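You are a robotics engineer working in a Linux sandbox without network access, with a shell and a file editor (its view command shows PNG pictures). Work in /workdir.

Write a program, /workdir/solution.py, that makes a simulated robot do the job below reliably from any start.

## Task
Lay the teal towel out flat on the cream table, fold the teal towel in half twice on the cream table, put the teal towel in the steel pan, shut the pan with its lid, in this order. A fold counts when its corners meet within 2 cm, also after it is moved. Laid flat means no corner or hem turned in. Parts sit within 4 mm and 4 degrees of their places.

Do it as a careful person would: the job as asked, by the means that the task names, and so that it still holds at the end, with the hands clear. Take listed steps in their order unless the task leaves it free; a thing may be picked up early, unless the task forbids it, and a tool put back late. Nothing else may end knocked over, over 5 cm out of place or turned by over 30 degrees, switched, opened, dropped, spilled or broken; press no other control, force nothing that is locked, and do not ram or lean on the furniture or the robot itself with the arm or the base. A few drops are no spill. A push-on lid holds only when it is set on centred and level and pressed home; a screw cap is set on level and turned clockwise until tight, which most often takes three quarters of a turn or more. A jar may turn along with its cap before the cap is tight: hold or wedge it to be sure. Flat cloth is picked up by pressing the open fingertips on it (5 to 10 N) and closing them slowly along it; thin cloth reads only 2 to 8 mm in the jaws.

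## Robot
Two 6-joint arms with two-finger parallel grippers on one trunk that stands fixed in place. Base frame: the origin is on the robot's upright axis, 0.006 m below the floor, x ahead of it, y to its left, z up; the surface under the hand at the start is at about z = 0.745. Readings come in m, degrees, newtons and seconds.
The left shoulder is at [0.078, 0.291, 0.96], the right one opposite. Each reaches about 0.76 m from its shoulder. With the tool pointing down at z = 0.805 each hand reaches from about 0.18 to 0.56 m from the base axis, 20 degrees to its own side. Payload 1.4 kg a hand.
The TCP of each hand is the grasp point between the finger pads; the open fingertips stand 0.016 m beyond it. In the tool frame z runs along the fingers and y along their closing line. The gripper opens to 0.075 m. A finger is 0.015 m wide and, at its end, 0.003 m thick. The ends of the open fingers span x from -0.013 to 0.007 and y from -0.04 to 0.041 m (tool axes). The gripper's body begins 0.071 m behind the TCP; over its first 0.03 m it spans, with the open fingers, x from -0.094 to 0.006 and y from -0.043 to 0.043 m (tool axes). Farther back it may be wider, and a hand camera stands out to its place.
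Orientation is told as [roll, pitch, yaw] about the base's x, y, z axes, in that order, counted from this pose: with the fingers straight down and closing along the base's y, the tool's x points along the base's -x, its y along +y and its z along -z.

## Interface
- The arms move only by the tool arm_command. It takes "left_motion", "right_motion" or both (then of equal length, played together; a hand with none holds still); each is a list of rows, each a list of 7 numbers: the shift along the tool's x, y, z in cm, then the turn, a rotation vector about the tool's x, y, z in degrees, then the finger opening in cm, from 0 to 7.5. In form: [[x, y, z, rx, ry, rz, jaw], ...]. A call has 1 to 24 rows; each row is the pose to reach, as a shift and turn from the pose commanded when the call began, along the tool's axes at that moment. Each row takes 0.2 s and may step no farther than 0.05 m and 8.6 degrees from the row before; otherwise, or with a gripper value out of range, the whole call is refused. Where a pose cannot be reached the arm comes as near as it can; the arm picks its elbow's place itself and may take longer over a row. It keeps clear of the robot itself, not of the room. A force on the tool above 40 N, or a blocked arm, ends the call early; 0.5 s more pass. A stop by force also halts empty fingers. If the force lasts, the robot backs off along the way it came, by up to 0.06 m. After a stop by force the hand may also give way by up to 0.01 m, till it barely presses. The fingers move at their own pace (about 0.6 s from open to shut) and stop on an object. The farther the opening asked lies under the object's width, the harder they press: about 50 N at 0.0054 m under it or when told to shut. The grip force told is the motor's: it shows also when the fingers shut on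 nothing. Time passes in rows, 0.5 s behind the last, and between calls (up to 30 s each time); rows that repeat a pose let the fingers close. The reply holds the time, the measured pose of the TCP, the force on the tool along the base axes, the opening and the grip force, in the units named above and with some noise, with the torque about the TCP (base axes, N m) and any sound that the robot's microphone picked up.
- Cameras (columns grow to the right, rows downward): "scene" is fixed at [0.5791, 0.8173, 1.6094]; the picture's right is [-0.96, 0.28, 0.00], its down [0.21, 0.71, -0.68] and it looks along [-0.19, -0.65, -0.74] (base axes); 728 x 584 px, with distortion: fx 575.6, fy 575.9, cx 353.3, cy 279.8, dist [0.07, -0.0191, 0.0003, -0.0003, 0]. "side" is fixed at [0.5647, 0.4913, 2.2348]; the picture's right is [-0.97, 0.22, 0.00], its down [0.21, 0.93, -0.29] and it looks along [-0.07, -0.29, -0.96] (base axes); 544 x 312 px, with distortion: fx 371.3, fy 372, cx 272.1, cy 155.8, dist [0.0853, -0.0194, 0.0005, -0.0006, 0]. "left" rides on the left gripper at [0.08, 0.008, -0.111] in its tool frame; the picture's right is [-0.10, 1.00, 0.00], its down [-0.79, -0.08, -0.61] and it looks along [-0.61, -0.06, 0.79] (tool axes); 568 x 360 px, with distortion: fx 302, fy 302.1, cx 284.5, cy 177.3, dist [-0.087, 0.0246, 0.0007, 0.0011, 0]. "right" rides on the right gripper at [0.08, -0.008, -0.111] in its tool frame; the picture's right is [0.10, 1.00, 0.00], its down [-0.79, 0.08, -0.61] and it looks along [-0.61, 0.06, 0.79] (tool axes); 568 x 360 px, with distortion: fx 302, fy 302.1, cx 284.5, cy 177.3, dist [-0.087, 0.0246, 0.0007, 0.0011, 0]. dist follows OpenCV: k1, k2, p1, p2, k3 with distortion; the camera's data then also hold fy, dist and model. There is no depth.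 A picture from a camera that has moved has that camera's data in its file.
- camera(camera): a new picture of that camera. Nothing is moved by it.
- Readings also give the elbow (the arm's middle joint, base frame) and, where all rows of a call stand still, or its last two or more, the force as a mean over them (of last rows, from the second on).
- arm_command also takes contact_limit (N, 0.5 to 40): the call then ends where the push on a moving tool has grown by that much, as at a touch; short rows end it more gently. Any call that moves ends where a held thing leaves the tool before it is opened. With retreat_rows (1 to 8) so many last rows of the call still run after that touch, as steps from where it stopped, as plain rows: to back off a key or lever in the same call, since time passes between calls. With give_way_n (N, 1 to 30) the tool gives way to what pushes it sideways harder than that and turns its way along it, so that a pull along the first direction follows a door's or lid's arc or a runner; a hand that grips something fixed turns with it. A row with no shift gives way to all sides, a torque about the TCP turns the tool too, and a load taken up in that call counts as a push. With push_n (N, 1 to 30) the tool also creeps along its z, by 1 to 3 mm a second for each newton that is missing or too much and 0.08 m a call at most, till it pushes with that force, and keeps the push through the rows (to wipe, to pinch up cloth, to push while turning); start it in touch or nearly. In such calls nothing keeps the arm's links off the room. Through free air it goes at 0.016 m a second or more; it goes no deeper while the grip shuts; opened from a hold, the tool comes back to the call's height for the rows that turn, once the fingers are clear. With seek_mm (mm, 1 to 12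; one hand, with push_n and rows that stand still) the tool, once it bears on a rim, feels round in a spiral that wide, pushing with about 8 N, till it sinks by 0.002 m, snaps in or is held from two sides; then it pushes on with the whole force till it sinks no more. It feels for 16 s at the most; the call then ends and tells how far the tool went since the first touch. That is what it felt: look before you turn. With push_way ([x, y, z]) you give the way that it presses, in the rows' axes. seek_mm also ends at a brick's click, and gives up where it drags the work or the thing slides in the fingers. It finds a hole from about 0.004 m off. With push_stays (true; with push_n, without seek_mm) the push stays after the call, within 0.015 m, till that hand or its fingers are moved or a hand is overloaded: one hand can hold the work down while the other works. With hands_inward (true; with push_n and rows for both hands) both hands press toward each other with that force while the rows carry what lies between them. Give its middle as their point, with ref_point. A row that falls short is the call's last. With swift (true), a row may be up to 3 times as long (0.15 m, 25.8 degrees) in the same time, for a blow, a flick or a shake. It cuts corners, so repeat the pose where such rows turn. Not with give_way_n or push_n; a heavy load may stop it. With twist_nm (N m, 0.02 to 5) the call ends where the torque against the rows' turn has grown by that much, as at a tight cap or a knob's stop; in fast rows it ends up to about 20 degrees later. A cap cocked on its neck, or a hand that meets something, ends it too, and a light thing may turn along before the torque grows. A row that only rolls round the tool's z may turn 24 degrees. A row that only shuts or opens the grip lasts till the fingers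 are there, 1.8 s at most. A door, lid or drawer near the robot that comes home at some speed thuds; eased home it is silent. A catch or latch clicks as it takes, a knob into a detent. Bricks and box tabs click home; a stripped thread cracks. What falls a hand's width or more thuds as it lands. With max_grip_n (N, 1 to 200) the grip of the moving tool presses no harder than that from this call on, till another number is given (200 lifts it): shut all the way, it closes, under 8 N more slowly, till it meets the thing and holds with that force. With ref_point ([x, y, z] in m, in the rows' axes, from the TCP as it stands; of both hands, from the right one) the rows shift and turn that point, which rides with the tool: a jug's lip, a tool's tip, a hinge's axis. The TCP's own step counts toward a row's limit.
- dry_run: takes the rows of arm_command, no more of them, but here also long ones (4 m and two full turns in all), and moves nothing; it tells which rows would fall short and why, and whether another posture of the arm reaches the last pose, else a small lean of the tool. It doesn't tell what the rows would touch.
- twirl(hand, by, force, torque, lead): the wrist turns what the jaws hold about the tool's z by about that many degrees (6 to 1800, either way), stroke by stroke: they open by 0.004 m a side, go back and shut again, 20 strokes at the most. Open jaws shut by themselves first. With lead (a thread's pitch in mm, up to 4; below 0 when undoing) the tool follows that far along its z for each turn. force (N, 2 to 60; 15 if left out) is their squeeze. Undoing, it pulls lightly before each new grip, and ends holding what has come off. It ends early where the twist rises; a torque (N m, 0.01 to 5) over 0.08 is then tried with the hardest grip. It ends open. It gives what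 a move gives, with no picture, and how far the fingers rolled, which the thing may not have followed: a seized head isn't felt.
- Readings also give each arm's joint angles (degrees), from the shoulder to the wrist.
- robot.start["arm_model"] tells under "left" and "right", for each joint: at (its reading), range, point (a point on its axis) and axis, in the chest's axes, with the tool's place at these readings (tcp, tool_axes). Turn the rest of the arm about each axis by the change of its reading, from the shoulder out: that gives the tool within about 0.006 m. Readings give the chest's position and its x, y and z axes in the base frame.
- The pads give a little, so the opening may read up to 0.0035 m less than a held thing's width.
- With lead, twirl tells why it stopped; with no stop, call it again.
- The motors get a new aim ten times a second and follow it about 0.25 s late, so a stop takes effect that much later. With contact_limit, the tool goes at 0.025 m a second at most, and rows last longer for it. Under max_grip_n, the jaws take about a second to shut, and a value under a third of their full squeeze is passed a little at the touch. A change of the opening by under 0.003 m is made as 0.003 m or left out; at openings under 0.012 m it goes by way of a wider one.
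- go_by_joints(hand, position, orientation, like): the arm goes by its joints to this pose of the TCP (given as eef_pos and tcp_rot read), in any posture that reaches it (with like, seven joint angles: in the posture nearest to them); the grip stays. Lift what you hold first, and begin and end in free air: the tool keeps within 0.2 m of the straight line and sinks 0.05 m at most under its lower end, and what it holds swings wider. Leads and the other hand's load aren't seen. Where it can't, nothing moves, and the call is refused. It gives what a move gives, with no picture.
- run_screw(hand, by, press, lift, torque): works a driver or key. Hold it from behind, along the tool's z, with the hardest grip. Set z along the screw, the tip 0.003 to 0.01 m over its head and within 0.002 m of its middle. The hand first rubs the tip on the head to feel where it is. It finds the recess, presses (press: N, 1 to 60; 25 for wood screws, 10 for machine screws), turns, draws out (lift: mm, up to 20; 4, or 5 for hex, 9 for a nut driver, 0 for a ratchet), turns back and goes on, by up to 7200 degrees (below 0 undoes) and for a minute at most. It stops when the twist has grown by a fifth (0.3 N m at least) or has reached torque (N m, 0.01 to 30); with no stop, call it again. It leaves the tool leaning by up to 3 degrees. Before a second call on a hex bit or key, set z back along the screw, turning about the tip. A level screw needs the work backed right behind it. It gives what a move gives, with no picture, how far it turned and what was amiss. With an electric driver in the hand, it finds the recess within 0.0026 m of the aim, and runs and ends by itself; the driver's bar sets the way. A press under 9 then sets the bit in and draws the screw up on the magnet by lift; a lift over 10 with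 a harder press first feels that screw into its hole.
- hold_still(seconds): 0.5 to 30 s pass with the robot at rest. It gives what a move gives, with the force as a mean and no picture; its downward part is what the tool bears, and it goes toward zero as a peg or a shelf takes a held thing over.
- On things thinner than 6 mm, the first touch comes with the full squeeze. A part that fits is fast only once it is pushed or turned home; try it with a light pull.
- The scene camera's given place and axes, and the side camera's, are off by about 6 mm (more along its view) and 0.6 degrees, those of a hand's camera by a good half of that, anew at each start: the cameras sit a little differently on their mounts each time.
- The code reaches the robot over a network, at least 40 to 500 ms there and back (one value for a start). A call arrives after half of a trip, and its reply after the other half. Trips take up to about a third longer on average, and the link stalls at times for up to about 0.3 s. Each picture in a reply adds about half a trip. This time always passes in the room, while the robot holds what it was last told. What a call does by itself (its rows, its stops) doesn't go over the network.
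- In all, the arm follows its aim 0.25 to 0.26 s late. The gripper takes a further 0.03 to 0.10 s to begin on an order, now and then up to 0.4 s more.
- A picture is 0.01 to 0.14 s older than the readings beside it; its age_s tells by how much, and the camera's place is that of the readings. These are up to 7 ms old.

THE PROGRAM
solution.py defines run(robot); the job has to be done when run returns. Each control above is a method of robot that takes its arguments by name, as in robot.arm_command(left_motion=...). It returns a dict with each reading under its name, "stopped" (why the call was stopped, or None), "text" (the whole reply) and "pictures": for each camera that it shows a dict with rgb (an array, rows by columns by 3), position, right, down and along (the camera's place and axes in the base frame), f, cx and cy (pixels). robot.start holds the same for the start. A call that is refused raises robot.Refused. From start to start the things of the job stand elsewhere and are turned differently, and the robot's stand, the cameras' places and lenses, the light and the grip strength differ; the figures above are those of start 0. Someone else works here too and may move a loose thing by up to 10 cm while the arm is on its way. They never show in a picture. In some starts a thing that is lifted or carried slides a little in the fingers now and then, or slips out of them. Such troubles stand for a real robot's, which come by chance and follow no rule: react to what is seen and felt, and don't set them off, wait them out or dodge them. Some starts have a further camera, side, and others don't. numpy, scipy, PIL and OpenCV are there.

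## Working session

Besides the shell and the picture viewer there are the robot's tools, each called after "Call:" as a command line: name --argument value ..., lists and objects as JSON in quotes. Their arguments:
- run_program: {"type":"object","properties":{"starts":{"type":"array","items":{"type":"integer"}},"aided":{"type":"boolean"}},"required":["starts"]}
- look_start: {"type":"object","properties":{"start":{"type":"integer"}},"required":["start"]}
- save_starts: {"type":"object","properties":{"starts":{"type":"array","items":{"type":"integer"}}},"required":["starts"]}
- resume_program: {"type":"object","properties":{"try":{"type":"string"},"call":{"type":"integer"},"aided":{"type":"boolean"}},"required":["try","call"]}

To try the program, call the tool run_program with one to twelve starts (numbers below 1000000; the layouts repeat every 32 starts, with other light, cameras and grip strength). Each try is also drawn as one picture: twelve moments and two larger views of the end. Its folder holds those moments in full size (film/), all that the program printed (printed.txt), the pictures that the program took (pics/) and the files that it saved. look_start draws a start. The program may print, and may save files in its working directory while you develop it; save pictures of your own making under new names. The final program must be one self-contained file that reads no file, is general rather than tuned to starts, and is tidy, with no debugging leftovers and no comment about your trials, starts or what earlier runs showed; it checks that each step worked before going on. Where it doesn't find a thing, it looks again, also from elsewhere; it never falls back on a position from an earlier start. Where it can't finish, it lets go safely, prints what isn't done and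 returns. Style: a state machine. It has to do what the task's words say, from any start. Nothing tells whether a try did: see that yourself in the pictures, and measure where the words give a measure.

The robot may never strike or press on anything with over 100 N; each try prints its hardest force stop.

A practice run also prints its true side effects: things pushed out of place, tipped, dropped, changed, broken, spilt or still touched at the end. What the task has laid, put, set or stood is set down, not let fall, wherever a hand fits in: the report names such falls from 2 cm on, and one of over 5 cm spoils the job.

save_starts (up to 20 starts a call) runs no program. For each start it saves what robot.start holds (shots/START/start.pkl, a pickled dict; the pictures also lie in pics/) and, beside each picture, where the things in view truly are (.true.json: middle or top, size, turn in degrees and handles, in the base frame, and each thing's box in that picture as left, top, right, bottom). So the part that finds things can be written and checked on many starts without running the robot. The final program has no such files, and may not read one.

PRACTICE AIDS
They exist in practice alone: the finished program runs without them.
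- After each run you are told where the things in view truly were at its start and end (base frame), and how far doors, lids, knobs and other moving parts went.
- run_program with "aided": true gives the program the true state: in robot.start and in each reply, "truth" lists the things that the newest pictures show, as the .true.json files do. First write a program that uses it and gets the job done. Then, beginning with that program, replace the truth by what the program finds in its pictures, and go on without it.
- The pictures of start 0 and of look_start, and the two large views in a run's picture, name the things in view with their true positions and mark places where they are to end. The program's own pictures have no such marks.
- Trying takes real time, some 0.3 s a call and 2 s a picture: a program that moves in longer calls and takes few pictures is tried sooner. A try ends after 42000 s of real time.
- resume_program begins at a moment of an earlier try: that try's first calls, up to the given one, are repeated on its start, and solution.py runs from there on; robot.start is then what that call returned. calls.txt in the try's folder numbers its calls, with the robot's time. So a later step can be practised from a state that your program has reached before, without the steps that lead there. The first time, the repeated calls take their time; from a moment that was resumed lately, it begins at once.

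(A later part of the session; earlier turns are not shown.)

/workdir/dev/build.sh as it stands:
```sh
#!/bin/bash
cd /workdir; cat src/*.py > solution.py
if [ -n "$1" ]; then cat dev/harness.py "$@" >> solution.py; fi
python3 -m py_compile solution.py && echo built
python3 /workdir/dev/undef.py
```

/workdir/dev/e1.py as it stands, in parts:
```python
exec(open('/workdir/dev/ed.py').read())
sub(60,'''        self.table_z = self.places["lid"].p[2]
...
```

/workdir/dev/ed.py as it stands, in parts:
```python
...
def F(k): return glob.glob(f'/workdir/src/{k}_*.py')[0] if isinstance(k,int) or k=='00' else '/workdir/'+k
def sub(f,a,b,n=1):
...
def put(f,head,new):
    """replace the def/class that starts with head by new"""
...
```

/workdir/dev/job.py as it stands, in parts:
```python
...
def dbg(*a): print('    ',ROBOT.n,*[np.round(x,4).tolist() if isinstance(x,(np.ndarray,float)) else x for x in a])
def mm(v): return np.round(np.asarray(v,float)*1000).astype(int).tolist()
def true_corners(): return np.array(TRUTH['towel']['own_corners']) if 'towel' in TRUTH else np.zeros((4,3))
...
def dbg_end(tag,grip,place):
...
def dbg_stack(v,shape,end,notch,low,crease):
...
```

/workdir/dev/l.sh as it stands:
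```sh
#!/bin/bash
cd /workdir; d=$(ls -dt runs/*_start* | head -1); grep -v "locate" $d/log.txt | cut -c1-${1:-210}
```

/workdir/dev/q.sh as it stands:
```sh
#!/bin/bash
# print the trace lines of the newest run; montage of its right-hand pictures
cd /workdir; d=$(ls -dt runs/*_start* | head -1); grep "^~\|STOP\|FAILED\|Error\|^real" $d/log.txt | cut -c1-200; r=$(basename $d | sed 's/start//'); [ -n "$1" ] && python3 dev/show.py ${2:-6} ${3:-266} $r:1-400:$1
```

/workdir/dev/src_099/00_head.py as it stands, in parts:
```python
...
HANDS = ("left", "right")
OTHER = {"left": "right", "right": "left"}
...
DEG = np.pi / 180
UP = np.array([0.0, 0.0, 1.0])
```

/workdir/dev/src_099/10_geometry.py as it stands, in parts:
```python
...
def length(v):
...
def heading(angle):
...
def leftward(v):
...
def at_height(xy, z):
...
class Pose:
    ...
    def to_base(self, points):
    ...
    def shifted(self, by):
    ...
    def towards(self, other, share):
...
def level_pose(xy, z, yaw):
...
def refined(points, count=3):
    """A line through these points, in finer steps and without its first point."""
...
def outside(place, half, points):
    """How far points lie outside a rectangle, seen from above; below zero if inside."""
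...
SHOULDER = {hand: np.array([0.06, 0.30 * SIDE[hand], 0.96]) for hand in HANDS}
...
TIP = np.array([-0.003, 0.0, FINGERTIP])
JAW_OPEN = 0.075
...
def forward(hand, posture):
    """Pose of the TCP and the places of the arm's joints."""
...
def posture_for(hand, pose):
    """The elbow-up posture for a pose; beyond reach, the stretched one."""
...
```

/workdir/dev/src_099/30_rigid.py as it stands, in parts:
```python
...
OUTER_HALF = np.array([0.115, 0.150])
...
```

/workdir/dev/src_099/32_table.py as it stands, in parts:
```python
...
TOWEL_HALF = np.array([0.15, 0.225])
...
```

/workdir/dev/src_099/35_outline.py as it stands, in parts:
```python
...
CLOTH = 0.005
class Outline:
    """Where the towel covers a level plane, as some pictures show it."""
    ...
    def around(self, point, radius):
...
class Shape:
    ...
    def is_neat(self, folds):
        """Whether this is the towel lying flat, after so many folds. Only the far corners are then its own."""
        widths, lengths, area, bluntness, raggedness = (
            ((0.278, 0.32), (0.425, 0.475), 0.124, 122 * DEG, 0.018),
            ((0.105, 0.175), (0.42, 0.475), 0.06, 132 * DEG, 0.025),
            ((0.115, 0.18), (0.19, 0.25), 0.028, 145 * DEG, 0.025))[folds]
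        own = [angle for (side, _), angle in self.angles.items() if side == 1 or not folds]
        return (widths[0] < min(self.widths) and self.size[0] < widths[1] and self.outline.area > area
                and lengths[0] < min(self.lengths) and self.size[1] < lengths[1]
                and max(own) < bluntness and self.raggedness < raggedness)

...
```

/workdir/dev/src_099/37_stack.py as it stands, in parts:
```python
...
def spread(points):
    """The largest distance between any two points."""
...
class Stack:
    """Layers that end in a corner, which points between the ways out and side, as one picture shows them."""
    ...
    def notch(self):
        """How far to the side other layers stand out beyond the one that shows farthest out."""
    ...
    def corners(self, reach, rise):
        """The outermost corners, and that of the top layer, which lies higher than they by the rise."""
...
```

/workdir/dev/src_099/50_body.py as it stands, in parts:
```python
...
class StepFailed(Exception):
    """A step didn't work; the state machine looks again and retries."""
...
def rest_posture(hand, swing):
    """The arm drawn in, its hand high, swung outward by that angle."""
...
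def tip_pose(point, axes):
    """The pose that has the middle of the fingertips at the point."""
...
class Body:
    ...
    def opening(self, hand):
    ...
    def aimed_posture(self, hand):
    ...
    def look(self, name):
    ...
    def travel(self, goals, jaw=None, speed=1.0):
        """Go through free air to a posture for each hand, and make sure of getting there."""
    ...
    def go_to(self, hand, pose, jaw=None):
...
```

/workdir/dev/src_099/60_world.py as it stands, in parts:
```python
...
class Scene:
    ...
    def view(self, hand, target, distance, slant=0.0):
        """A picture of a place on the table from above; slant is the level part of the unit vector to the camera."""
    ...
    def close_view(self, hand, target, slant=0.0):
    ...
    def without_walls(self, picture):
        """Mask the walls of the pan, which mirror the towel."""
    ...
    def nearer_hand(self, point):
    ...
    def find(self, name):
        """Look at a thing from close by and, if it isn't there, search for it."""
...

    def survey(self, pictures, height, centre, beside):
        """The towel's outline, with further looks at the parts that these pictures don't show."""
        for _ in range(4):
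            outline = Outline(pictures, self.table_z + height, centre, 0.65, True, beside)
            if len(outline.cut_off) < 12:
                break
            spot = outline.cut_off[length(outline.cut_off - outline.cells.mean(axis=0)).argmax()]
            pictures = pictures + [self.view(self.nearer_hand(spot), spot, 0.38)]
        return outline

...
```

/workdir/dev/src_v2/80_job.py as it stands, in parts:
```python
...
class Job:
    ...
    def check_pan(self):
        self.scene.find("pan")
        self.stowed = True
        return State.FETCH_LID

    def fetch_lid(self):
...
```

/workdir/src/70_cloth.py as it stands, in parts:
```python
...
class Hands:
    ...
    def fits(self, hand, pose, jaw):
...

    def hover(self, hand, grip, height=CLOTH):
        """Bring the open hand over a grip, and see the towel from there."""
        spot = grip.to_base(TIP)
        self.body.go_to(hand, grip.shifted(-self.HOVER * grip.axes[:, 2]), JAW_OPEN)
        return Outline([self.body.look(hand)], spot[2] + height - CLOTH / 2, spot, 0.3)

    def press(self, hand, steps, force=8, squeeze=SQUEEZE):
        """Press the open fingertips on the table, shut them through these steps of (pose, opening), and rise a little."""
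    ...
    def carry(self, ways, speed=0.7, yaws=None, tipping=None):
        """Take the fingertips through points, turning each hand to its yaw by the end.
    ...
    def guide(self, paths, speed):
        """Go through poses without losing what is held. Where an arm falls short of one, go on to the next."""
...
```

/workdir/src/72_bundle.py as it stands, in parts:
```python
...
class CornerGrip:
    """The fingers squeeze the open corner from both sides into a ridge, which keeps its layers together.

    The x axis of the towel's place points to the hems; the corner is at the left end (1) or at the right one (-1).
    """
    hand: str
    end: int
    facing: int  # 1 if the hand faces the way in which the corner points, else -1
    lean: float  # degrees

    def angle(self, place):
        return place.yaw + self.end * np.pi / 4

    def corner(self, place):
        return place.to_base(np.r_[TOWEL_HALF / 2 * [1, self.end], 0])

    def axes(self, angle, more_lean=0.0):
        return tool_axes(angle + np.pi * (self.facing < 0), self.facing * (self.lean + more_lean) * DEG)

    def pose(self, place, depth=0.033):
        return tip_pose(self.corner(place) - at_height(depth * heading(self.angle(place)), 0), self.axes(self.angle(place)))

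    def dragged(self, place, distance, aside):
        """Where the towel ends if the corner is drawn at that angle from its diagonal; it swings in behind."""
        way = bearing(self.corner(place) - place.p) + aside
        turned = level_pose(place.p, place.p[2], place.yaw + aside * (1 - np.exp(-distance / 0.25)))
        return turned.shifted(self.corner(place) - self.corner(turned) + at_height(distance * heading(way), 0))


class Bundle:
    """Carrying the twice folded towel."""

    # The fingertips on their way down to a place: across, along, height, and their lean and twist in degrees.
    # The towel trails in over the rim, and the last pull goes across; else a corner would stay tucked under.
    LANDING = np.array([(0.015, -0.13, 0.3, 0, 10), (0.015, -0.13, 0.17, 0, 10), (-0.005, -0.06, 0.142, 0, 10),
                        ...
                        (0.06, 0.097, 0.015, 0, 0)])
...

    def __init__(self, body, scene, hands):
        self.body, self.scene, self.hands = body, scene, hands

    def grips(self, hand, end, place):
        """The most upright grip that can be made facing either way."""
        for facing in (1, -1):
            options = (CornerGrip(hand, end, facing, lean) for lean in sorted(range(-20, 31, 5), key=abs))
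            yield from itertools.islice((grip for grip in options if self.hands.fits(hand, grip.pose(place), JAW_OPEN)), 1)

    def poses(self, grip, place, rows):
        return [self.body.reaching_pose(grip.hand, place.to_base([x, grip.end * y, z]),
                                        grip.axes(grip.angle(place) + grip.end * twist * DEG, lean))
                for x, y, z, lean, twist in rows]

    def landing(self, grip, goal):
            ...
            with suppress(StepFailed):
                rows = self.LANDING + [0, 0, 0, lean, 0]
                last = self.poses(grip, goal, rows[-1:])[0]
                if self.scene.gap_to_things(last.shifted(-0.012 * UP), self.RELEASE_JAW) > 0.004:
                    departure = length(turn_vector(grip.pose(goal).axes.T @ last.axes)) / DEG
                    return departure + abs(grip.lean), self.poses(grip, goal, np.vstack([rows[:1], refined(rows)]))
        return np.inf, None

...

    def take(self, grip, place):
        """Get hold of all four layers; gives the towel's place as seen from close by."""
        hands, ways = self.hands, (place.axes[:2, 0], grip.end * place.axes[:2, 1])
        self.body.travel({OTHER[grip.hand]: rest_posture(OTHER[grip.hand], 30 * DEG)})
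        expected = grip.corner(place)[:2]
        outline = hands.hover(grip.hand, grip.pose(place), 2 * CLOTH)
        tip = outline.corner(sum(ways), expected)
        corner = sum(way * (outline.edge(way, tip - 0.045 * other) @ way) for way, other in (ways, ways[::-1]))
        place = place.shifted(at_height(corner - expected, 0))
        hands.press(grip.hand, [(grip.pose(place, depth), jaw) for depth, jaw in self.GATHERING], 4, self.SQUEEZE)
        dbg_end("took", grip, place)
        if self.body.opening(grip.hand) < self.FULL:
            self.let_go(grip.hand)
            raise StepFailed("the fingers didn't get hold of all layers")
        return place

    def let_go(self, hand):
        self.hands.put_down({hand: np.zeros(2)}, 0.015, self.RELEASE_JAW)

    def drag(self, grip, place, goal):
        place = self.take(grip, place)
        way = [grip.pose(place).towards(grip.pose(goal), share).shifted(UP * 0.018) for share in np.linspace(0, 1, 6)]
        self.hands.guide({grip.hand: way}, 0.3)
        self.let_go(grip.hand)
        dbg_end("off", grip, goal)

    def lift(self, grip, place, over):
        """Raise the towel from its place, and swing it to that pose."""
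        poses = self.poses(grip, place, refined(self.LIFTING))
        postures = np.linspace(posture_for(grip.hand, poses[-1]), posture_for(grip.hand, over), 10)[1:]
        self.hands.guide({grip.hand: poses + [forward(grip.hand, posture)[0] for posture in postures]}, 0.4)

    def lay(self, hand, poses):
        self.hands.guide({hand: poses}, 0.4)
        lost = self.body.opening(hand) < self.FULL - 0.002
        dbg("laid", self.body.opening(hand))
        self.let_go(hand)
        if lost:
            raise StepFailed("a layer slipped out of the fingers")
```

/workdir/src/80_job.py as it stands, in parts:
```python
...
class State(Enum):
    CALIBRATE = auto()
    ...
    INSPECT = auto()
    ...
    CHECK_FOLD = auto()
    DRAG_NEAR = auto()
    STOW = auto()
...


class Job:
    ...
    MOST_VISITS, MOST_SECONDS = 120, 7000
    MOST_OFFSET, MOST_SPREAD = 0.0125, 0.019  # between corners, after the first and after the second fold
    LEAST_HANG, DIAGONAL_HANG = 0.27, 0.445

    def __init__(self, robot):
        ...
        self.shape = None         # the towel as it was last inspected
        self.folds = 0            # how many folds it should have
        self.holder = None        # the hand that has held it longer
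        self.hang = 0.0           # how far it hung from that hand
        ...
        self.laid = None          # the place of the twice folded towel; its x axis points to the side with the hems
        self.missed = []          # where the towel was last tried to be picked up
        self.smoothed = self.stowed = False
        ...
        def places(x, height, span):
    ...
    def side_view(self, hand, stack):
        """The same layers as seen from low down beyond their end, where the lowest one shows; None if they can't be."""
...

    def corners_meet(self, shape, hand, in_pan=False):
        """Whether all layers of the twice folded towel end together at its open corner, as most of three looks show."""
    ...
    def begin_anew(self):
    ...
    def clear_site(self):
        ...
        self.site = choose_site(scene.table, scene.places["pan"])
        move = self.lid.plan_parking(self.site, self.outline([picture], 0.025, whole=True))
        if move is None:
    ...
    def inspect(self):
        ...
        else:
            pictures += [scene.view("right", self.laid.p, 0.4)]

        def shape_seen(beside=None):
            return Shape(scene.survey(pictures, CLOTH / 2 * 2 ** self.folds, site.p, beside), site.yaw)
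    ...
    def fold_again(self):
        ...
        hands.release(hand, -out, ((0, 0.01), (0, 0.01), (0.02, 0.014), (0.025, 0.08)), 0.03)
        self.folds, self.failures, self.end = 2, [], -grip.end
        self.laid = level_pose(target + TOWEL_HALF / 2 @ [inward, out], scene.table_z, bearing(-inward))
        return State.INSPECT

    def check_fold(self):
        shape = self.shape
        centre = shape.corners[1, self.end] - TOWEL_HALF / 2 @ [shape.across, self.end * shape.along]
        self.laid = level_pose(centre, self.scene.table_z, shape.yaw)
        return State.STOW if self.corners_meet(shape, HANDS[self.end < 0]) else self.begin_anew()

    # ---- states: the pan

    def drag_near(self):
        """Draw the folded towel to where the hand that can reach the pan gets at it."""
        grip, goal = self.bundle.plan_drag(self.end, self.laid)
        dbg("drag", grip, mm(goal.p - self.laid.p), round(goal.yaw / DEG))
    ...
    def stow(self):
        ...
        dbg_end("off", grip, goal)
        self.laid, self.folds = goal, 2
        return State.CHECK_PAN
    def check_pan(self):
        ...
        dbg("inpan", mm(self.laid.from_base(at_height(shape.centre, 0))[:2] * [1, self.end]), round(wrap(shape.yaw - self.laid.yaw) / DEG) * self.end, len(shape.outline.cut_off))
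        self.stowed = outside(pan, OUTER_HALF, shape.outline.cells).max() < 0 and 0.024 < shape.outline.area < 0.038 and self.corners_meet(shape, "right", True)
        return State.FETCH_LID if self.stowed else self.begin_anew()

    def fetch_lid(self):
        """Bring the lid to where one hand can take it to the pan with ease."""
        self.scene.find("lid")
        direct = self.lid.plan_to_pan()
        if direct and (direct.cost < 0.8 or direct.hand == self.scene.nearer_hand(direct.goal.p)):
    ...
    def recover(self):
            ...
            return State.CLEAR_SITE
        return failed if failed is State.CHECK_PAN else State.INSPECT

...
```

View /workdir/dev/t.png

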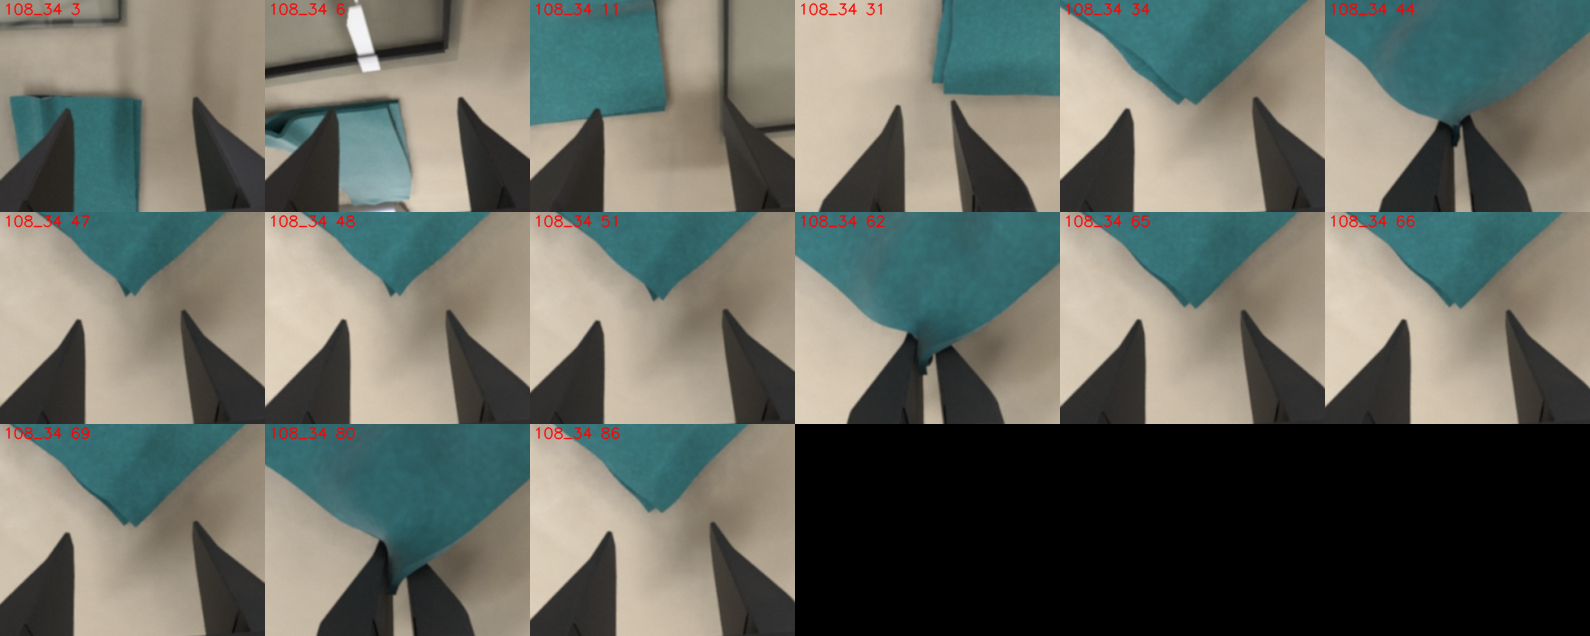

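```bash
cd /workdir; grep -A1 -E "^[0-9]+ t[0-9]+ INSPECT" runs/099_start47/log.txt | grep gaps | cut -c1-220; grep -h " stack " runs/09[89]_*/log.txt | sed 's/  */ /g; s/, /,/g; s/\],\[/|/g' | tr '\n' ';'
```

```text
     315 shape [390, 73] yaw 0 area 0.067 size [155, 478] w [143, 132] l [470, 440] ang [101, 63, 126, 120] rag 25 | gaps [9, 6, 14] [4, 3, 6] at [[462, -159, 16], [458, 283, 8]]
     463 shape [388, 71] yaw 0 area 0.068 size [156, 478] w [149, 146] l [475, 444] ang [105, 61, 96, 96] rag 23 | gaps [1, -2, 9] [8, -3, 5] at [[457, -165, 2], [451, 282, 2]]
     704 shape [390, 71] yaw 0 area 0.067 size [156, 478] w [146, 142] l [475, 444] ang [112, 59, 102, 98] rag 23 | gaps [-3, -3, 7] [7, -4, 3] at [[460, -165, 2], [453, 282, 2]]
     867 shape [390, 60] yaw 2 area 0.065 size [153, 459] w [141, 135] l [437, 441] ang [101, 105, 127, 105] rag 10 | gaps [-26, 0, 6] [-5, -5, 6] at [[436, -168, 8], [451, 275, 8]]
 250 stack 14n4l4c10 true 11 [[-2,0|2,0|-2,5|-7,-4]]; 281 stack 14n6l9c8 true 12 [[-4,2|4,-2|1,8|-2,-4]]; 316 stack 9n6l-c8 true 8 [[-3,2|3,-2|-1,5|-1,-3]]; 418 stack 15n5l5c6 true 14 [[-1,0|1,0|-7,5|-1,-8]]; 450 stack 18n2l2c5 true 17 [[1,-1|-1,1|5,-8|-7,5]]; 657 stack 25n10l10c16 true 15 [[-4,0|4,0|-4,5|-9,-8]]; 345 stack 14n8l2c9 true 29 [[-1,0|1,0|-6,28|-2,15]]; 567 stack 16n1l2c10 true 18 [[5,5|-5,-5|5,11|6,-3]]; 374 stack 13n4l-c35 true 17 [[-4,1|3,-1|-3,-3|2,-15]]; 446 stack 23n7l7c30 true 18 [[-2,-1|2,1|-5,8|-4,-10]]; 288 stack 19n5l8c14 true 18 [[-4,-1|4,1|1,10|-9,-5]]; 572 stack 18n4l1c7 true 17 [[3,-2|-4,2|4,5|-7,-9]]; 604 stack 16n3l5c11 true 15 [[3,-5|-3,5|3,10|-5,-2]]; 639 stack 28n16l-c6 true 35 [[7,-11|-7,11|-5,22|-9,16]]; 296 stack 14n0l4c12 true 14 [[-1,-1|1,1|3,7|-6,-5]]; 327 stack 15n1l6c5 true 14 [[0,-3|0,3|6,10|1,-3]]; 362 stack 15n1l-c13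 true 14 [[-1,-2|1,2|6,10|4,0]]; 437 stack 41n17l20c4 true 40 [[-2,3|2,-3|-7,5|15,-29]]; 284 stack 50n26l30c13 true 50 [[-6,1|6,-1|23,-35|-3,8]]; 485 stack 44n23l29c11 true 43 [[-6,0|6,0|21,-32|-1,5]]; 252 stack 19n12l13c16 true 13 [[-5,2|5,-2|1,2|-6,-8]]; 524 stack 14n12l1c3 true 13 [[5,-4|-5,4|-1,4|-3,-9]]; 555 stack 39n0l1c8 true 12 [[3,2|-3,-2|-4,2|1,-9]]; 326 stack 27n7l-c0 true 23 [[-2,1|2,-1|-3,9|3,-12]]; 666 stack 17n3l2c0 true 20 [[6,2|-6,-2|4,14|7,2]]; 717 stack 38n25l10c0 true 48 [[13,-14|-13,14|3,17|-7,29]]; 618 stack 23n8l13c0 true 32 [[6,-1|-6,1|10,0|18,-21]]; 584 stack 18n5l2c0 true 21 [[5,-1|-5,1|7,9|12,-11]]; 590 stack 24n12l5c0 true 25 [[2,-4|-2,4|6,-5|6,-20]]; 500 stack 21n11l10c0 true 39 [[-3,1|3,-1|-6,16|-17,-22]]; 562 stack 14n2l9c0 true 15 [[-4,-1|4,1|0,5|-11,-4]]; 595 stack 11n5l8c0 true 11 [[-3,-2|3,2|-2,7|-7,-2]]; 302 stack 12n4l22c0 true 25 [[6,-2|-6,3|13,2|13,-13]]; 520 stack 11n0l15c0 true 15 [[-5,0|5,0|9,5|3,-4]]; 553 stack 15n2l17c0 true 17 [[-4,0|4,0|11,7|9,-8]]; 924 stack 17n0l3c0 true 16 [[0,-1|0,1|5,5|-4,-8]]; 274 stack 9n8l2c0 true 15 [[1,-1|-1,1|4,8|-1,-5]]; 310 stack 19n2l-c0 true 17 [[0,1|0,-1|3,15|1,-2]]; 759 stack 21n7l1c0 true 21 [[-1,2|1,-2|-6,10|-4,-12]]; 415 stack 9n3l1c0 true 14 [[2,-1|-2,1|1,10|3,-4]];
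```

```bash
cd /workdir && cat > /tmp/e.py <<'E'
exec(open('/workdir/dev/ed.py').read())
sub(72,'''from both sides into a ridge, which keeps its layers together.''','''from both sides, which lines its layers up and keeps them together.''')
sub(72,'''    lean: float  # degrees
''','''    jaw: float
    lean: float  # degrees
''')
put(72,'def pose(','''
    def pose(self, place, deeper=0.0):
        """The open fingertips stand beside the towel; on its edges they would miss the lowest layer."""
        depth = self.jaw / 2 - 0.019 + deeper
        return tip_pose(self.corner(place) - at_height(depth * heading(self.angle(place)), 0), self.axes(self.angle(place)))
''')
s=open(F(72)).read();a=s.index("    # The fingertips on their way down");b=s.index("    def __init__(self, body, scene, hands)")
open(F(72),'w').write(s[:a]+'''    # The fingertips on their way down to a place: across, along, height, and their twist in degrees.
    # The towel trails in over the rim, and the last pull goes across; else a corner would stay tucked under.
    LANDING = np.array([(0.015, -0.125, 0.31, 10), (0.015, -0.125, 0.18, 10), (-0.005, -0.055, 0.15, 10), (-0.036, 0.025, 0.116, 15),
                        (-0.01, 0.052, 0.09, 18), (0.034, 0.08, 0.058, 11), (0.064, 0.101, 0.015, 0)])
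    LIFTING = np.array([(0.061, 0.098, 0.02, 0), (0.06, 0.088, 0.06, 0), (0.03, 0.055, 0.155, 0), (0, 0.02, 0.29, 0)])
    SQUEEZE = 15  # newtons; a harder grip leaves the corner crumpled
    FULL, RELEASE_JAW = 0.005, 0.05

'''+s[b:])
sub(72,'''"""The most upright grip that can be made facing either way."""
        for facing in (1, -1):
            options = (CornerGrip(hand, end, facing, lean) for lean in sorted(range(-20, 31, 5), key=abs))
            yield from itertools.islice((grip for grip in options if self.hands.fits(hand, grip.pose(place), JAW_OPEN)), 1)''','''"""The most upright grip that can be made facing either way."""
        for facing in (1, -1):
            options = (CornerGrip(hand, end, facing, jaw, lean) for lean in sorted(range(-20, 31, 5), key=abs))
            yield from itertools.islice((grip for grip in options if self.hands.fits(hand, grip.pose(place), jaw)), 1)''')
sub(72,'def grips(self, hand, end, place):','def grips(self, hand, end, place, jaw=JAW_OPEN):')
sub(72,'def poses(self, grip, place, rows):','def poses(self, grip, place, rows, lean=0):');sub(72,'for x, y, z, lean, twist in rows','for x, y, z, twist in rows')
sub(72,'''                rows = self.LANDING + [0, 0, 0, lean, 0]
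                last = self.poses(grip, goal, rows[-1:])[0]''','''                last = self.poses(grip, goal, self.LANDING[-1:], lean)[0]''')
sub(72,'self.poses(grip, goal, np.vstack([rows[:1], refined(rows)]))','self.poses(grip, goal, [self.LANDING[0], *refined(self.LANDING)], lean)')
put(72,'def take','''
    def take(self, grip, place):
        """Get hold of all four layers; gives the towel's place as seen from close by."""
        hands, out, expected = self.hands, heading(grip.angle(place)), grip.corner(place)[:2]
        self.body.travel({OTHER[grip.hand]: rest_posture(OTHER[grip.hand], 30 * DEG)})
        outline = hands.hover(grip.hand, grip.pose(place), 2.5 * CLOTH, walls=False)
        tip = outline.corner(out, expected)
        corner = tip + leftward(out) * np.mean((outline.around(tip, 0.03) - tip) @ leftward(out))
        place = place.shifted(at_height(corner - expected, 0))
        hands.press(grip.hand, [(grip.pose(place), jaw) for jaw in np.linspace(grip.jaw, 0, 13)], 4, self.SQUEEZE)
        dbg_end("took", grip, place)
        return place

    def tidy(self, end, place):
        """Squeeze the corner and let it go again; False if no hand gets at it."""
        options = [grip for hand in HANDS for jaw in (JAW_OPEN, 0.062) for grip in self.grips(hand, end, place, jaw)]
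        if options:
            grip = min(options, key=lambda grip: abs(grip.lean) - 500 * grip.jaw + length(place.p - SHOULDER[grip.hand]))
            dbg("tidy", grip)
            self.take(grip, place)
            self.let_go(grip.hand)
            dbg_end("off", grip, place)
        return bool(options)
''')
sub(72,'np.zeros(2)}, 0.015,','np.zeros(2)}, 0.012,')
put(72,'def drag(','''
    def drag(self, grip, place, goal):
        """Draw the towel along under the fingertips, which moves all its layers alike."""
        start, end = (grip.pose(spot, 0.035).shifted(UP * 0.002) for spot in (place, goal))
        self.body.travel({OTHER[grip.hand]: rest_posture(OTHER[grip.hand], 30 * DEG)})
        self.body.go_to(grip.hand, start.shifted(UP * 0.06), 0.025)
        self.hands.guide({grip.hand: [start.towards(end, share) for share in (0, *np.linspace(0, 1, 8), 1)] + [end.shifted(UP * 0.09)]}, 0.25)
        dbg_end("off", grip, goal)
''')
sub(72,'''swing it to that pose."""
''','''swing it to that pose."""
        if self.body.opening(grip.hand) < self.FULL:
            self.let_go(grip.hand)
            raise StepFailed("the fingers didn't get hold of all layers")
''')
put(72,'def lay(','''
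    def lay(self, hand, poses):
        self.hands.guide({hand: poses}, 0.4)
        dbg("laid", self.body.opening(hand), mm((true_corners() - self.body.tip(hand)) @ -self.body.pose(hand).axes))
        self.let_go(hand)
''')
put(70,'def hover','''
    def hover(self, hand, grip, height=CLOTH, walls=True):
        """Bring the open hand over a grip, and see the towel from there, with or without what shows on the pan's walls."""
        spot = grip.to_base(TIP)
        self.body.go_to(hand, grip.shifted(-self.HOVER * grip.axes[:, 2]), JAW_OPEN)
        picture = self.body.look(hand)
        return Outline([picture if walls else self.scene.without_walls(picture)], spot[2] + height - CLOTH / 2, spot, 0.3)
''')
sub(35,'((0.105, 0.175), (0.42, 0.475), 0.06, 132 * DEG, 0.025)','((0.105, 0.175), (0.42, 0.49), 0.06, 132 * DEG, 0.03)')
sub(80,'    DRAG_NEAR = auto()','    TIDY = auto()\n    DRAG_NEAR = auto()')
sub(80,'''        self.missed = [] ''','''        self.covered = []         # where its lower corners were seen before the others were laid on them
        self.tidied = 0           # how often its corners have been squeezed together where it lies
        self.missed = [] ''')
sub(80,'''    MOST_OFFSET, MOST_SPREAD = 0.0125, 0.019  # between corners, after the first and after the second fold
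''','''    MOST_OFFSET, MOST_SPREAD = 0.0135, 0.018  # between corners, after the first and after the second fold
    MENDABLE_SPREAD = 0.032
''')
put(80,'def corners_meet','''
    def judge_corners(self, shape, hand, if_met):
        """See whether all layers of the twice folded towel end together, as most of three looks show; gives the next state."""
        corner, out, stacks = shape.corners[1, self.end], self.end * shape.along, []
        self.laid = level_pose(corner - TOWEL_HALF / 2 @ [shape.across, out], self.scene.table_z, shape.yaw)
        for slant in (0.25 * out - 0.2 * shape.across, -0.05 * out + 0.1 * shape.across, 0.25 * out + 0.1 * shape.across):
            stacks.append(Stack(self.scene.close_view(hand, corner, slant), self.scene.table_z + 0.018, corner, out, shape.across))
        gap = np.median([spread(np.vstack([stack.corners(0.045, 0.009), *self.covered])) for stack in stacks])
        low = None if self.in_pan() else self.side_view(hand, stacks[-1])
        dbg("stacks", [mm(spread(stack.corners(0.045, 0.009))) for stack in stacks], [mm(stack.notch()) for stack in stacks])
        dbg_stack(gap, shape, self.end, stacks[-1].notch(), low and low.notch(), 0)
        gap, self.covered = max(gap, (low or stacks[-1]).notch()), []
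        if gap < self.MOST_SPREAD:
            return if_met
        return State.TIDY if gap < self.MENDABLE_SPREAD and self.tidied < 2 else self.begin_anew()

    def in_pan(self):
        return outside(self.scene.places["pan"], OUTER_HALF, self.laid.p[:2]) < 0
''')
put(80,'def check_fold','''
    def check_fold(self):
        return self.judge_corners(self.shape, HANDS[self.end < 0], State.STOW)

    def tidy(self):
        """Squeeze the four corners together."""
        self.tidied += 1
        if not self.bundle.tidy(self.end, self.laid):
            return self.begin_anew()
        return State.CHECK_PAN if self.in_pan() else State.INSPECT
''')
sub(80,'''        self.folds, self.failures, self.end = 2, [], -grip.end
''','''        self.folds, self.failures, self.end = 2, [], -grip.end
        self.covered, self.tidied = [target, target + inward * lower_offset], 0
''')
sub(80,'self.laid, self.folds = goal, 2','self.laid, self.folds, self.tidied = goal, 2, 0')
sub(80,'''        self.stowed = outside(pan, OUTER_HALF, shape.outline.cells).max() < 0 and 0.024 < shape.outline.area < 0.038 and self.corners_meet(shape, "right", True)
        return State.FETCH_LID if self.stowed else self.begin_anew()''','''        if outside(pan, OUTER_HALF, shape.outline.cells).max() > 0 or not 0.024 < shape.outline.area < 0.038:
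            return self.begin_anew()
        return self.judge_corners(shape, "right", State.FETCH_LID)''')
sub(80,'''        self.scene.find("lid")
        direct''','''        self.stowed = True
        self.scene.find("lid")
        direct''')
sub(80,'''        return failed if failed is State.CHECK_PAN else State.INSPECT''','''        return State.CHECK_PAN if self.folds == 2 and self.in_pan() else State.INSPECT''')
sub(80,'''self.outline([picture], 0.025, whole=True))''','''self.outline(scene.showing_towel([picture]), 0.025, whole=True))''')
sub(80,'''            pictures += [scene.view("right", self.laid.p, 0.4)]
''','''            pictures += [scene.view("right", self.laid.p, 0.4)]
        pictures = scene.showing_towel(pictures)
''')
sub(60,'''    def survey(self''','''    def showing_towel(self, pictures):
        """These pictures and, until one shows the towel, more: of the inside of the pan, then of the rest of the table."""
        for spot in [self.places["pan"].p, *(np.array([0.4, y]) for y in (0.0, -0.3, 0.3, -0.55, 0.55))]:
            with suppress(StepFailed):
                Outline(pictures, self.table_z, self.table.p, 0.65)
                break
            pictures = pictures + [self.view(self.nearer_hand(spot), spot, 0.45)]
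        return pictures

    def survey(self''')
sub(80,'''        self.folds = 0
        bundle.lift(grip, place, poses[0])''','''        if self.body.opening(grip.hand) < bundle.FULL:
            bundle.let_go(grip.hand)
            raise StepFailed("the fingers didn't get hold of all layers")
        self.folds = 0
        bundle.lift(grip, place, poses[0])''')
sub(72,'''        if self.body.opening(grip.hand) < self.FULL:
            self.let_go(grip.hand)
            raise StepFailed("the fingers didn't get hold of all layers")
''','')
E
python3 /tmp/e.py; cat > dev/var.py <<'E'
MAX_T=1500;STOP_AT=('fetch_lid','grab','unfold','take_hem')
def after(job,name,nxt):
    return State.TIDY if nxt is State.FETCH_LID and not job.tidied else nxt
E
dev/build.sh dev/var.py dev/snap.py dev/job.py
```

```text
built
undefined set() set() unused {'VARIANT'}
```

Call:
resume_program --try "099_start34" --call 285 --aided true

```text
start 34: the program ran to its end; ended at 726 s after 138 calls; force stops 0; side effects: none; picture: runs/109_start34/film.png
truly, at the start (base frame, m): teal towel middle [0.397, 0.07, 0.76], its own corners [[0.495, 0.107, 0.743], [0.384, -0.011, 0.741], [0.442, 0.024, 0.789], [0.316, 0.199, 0.741]], 26% lying open; cream table top [0.478, 0.038, 0.738], turned -87.0 degrees; steel pan top [0.319, -0.289, 0.742], turned -176.0 degrees; steel pan middle [0.319, -0.289, 0.768], turned -176.0 degrees; clear pan lid middle [0.394, 0.478, 0.758], turned 11.0 degrees
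truly, at the end (base frame, m): teal towel middle [0.412, 0.101, 0.762], its own corners [[0.404, -0.004, 0.748], [0.42, 0.004, 0.75], [0.415, 0.006, 0.745], [0.426, 0.002, 0.778]], 18% lying open; cream table top [0.478, 0.038, 0.738], turned -87.0 degrees; steel pan top [0.319, -0.289, 0.742], turned -176.0 degrees; steel pan middle [0.319, -0.289, 0.768], turned -176.0 degrees; clear pan lid middle [0.344, 0.524, 0.758], turned 94.0 degrees
```

```bash
cd /workdir; dev/l.sh | sed 's/  */ /g; s/, /,/g; s/\],\[/|/g' | cut -c1-190; dev/q.sh lrc 8 200; python3 dev/t89.py 109
```

```text
1 t494 FOLD_AGAIN 
 7 pair 8 1 [[4,-3|-7,0]]
 20 took 2 0.004
 20 held2 o4.0 [[46,-14,1|38,-4,10]]
 23 fold2 left 0 -40 [449,190] depth 10 aside 43 open 0.004
 26 pair 4 None [[1,2|4,-1]]
 28 held2 o3.7 [[47,0,11|40,5,12]]
30 t540 INSPECT 
 36 shape [388,261] yaw -1 area 0.034 size [152,228] w [144,135] l [216,223] ang [98,109,121,123] rag 9 | GAP 22 [[1,3,1|5,6,6|-9,-12,13|4,2,18]] at [458,153]
36 t550 CHECK_FOLD 
 46 stacks [22,18,19] [15,11,12]
 46 stack 24n12l10c0 true 22 [[-2,2|2,-2|-11,17|1,2]]
46 t560 TIDY 
 46 tidy CornerGrip(hand='left',end=-1,facing=1,jaw=0.075,lean=0)
 59 took o7.0 GAP 9 [[3,0,23|2,0,31|1,3,32|-5,-4,56]]
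 62 off o50.8 GAP 13 [[2,-3,1|2,-3,9|-4,8,16|1,-3,25]] [[-66,114,4|71,130,16|95,-87,11|-52,-104,8]] 30
62 t591 INSPECT 
 68 shape [387,256] yaw -6 area 0.033 size [153,227] w [144,138] l [214,213] ang [100,113,119,96] rag 8 | GAP 13 [[2,3,1|2,3,9|-4,-8,16|1,3,25]] at [452,140]
68 t602 CHECK_FOLD 
 78 stacks [15,12,13] [5,7,7]
 78 stack 13n7l2c0 true 13 [[0,0|0,0|-5,12|-1,0]]
78 t612 STOW 
80 t615 DRAG_NEAR 
 80 drag CornerGrip(hand='left',end=-1,facing=1,jaw=0.075,lean=0) [3,-75,0] -20
 84 off o23.8 GAP 12 [[1,-2,1|2,-3,7|-3,8,13|0,-3,22]] [[-66,99,4|75,102,13|72,-121,13|-75,-119,9]] 29
84 t628 INSPECT 
 90 shape [391,200] yaw -17 area 0.033 size [155,230] w [142,145] l [213,219] ang [111,119,108,99] rag 7 | GAP 12 [[2,1,1|3,2,7|-5,-7,13|1,2,22]] at [431,73]
90 t639 CHECK_FOLD 
 100 stacks [12,13,12] [6,6,6]
 100 stack 12n6l1c0 true 12 [[0,1|0,-1|-5,10|-2,0]]
100 t649 STOW 
 102 stow CornerGrip(hand='right',end=-1,facing=1,jaw=0.075,lean=0) [319,-293,740] 5 20
 118 took o9.0 GAP 14 [[5,0,18|0,4,27|3,0,28|-8,-5,55]]
 FAILED at 118 reaching_pose:952 < poses:1625 < lift:1700 < stow:2461
STOW: a place is out of reach
118 t679 RECOVER [9.0]
126 t704 CLEAR_SITE 
 130 site [420,150] 0 lid gap 32
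130 t709 INSPECT 
 138 shape [403,104] yaw -34 area 0.020 size [146,175] w [134,76] l [167,167] ang [104,115,128,116] rag 21 | GAP 23 [[-1,4,5|-12,-6,8|4,2,10|10,0,38]] at [416,2]
138 stop at grab
real 410 cpu 12
   FAILED at 118 reaching_pose:952 < poses:1625 < lift:1700 < stow:2461
real 410 cpu 12
34   59 l+1 l1 o 7.0 0,-1F3r0 2,-3F11r-1 | 5,15 10,16 -12,20 6,18 | 1,14,1 0,13,9 -3,14,10 -2,6,34
34  118 r+1 l1 o 9.0 0,-1F4r-0 -1,0F-0r-1 -2,0F0r-1 -3,-2F9r-0 | 5,17 7,17 -5,21 5,16 | 6,18,1 4,17,11 -1,18,10 -1,6,38
```

View /workdir/dev/t.png

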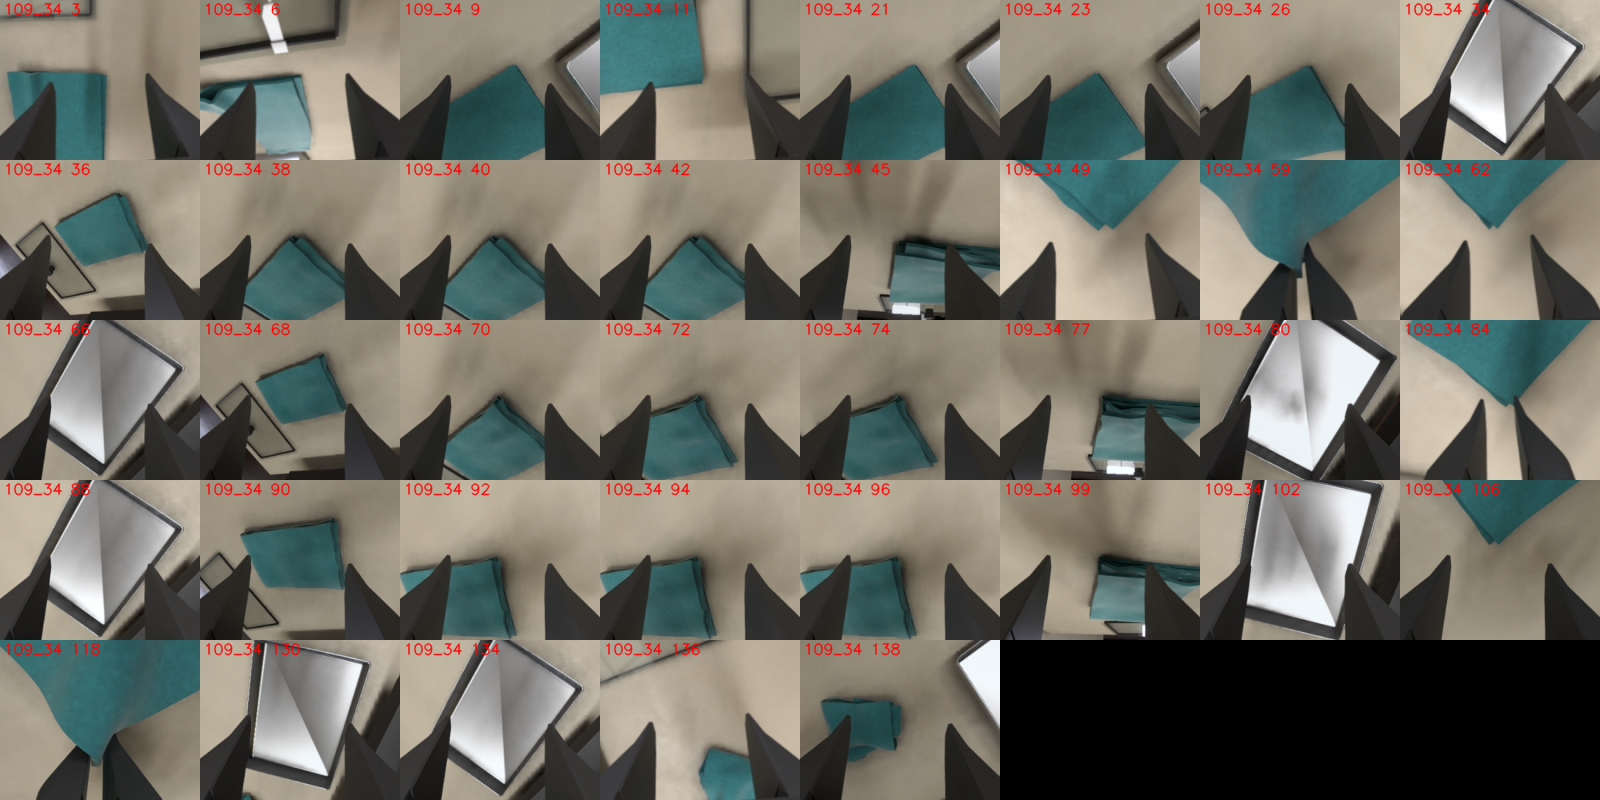

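```bash
cd /workdir && cat > /tmp/e.py <<'E'
exec(open('/workdir/dev/ed.py').read())
sub(72,'LIFTING = np.array([(0.061, 0.098, 0.02, 0), (0.06, 0.088, 0.06, 0), (0.03, 0.055, 0.155, 0), (0, 0.02, 0.29, 0)])','LIFTING = np.array([(0.06, 0.088, 0.06), (0.03, 0.055, 0.155), (0, 0.02, 0.29)])')
put(72,'def lift','''
    def lift(self, grip, place, over):
        """Raise the towel from its place, and swing it to that pose."""
        hand = grip.hand
        self.hands.carry({hand: place.to_base(self.LIFTING * [1, grip.end, 1])}, 0.4)
        postures = np.linspace(self.body.aimed_posture(hand), posture_for(hand, over), 10)[1:]
        self.hands.guide({hand: [forward(hand, posture)[0] for posture in postures]}, 0.4)
''')
E
python3 /tmp/e.py; cat > dev/var.py <<'E'
MAX_T=1150;STOP_AT=('fetch_lid',)
def after(job,name,nxt):
    global MAX_T
    if name=='fold_once' and ROBOT.t<1150: MAX_T=max(MAX_T,ROBOT.t+350)
    if nxt is State.GRAB and ROBOT.t>950: return State.FETCH_LID
    return State.TIDY if nxt is State.FETCH_LID and not job.tidied else nxt
E
dev/build.sh dev/var.py dev/job.py
```

```text
built
undefined set() set() unused {'VARIANT'}
```

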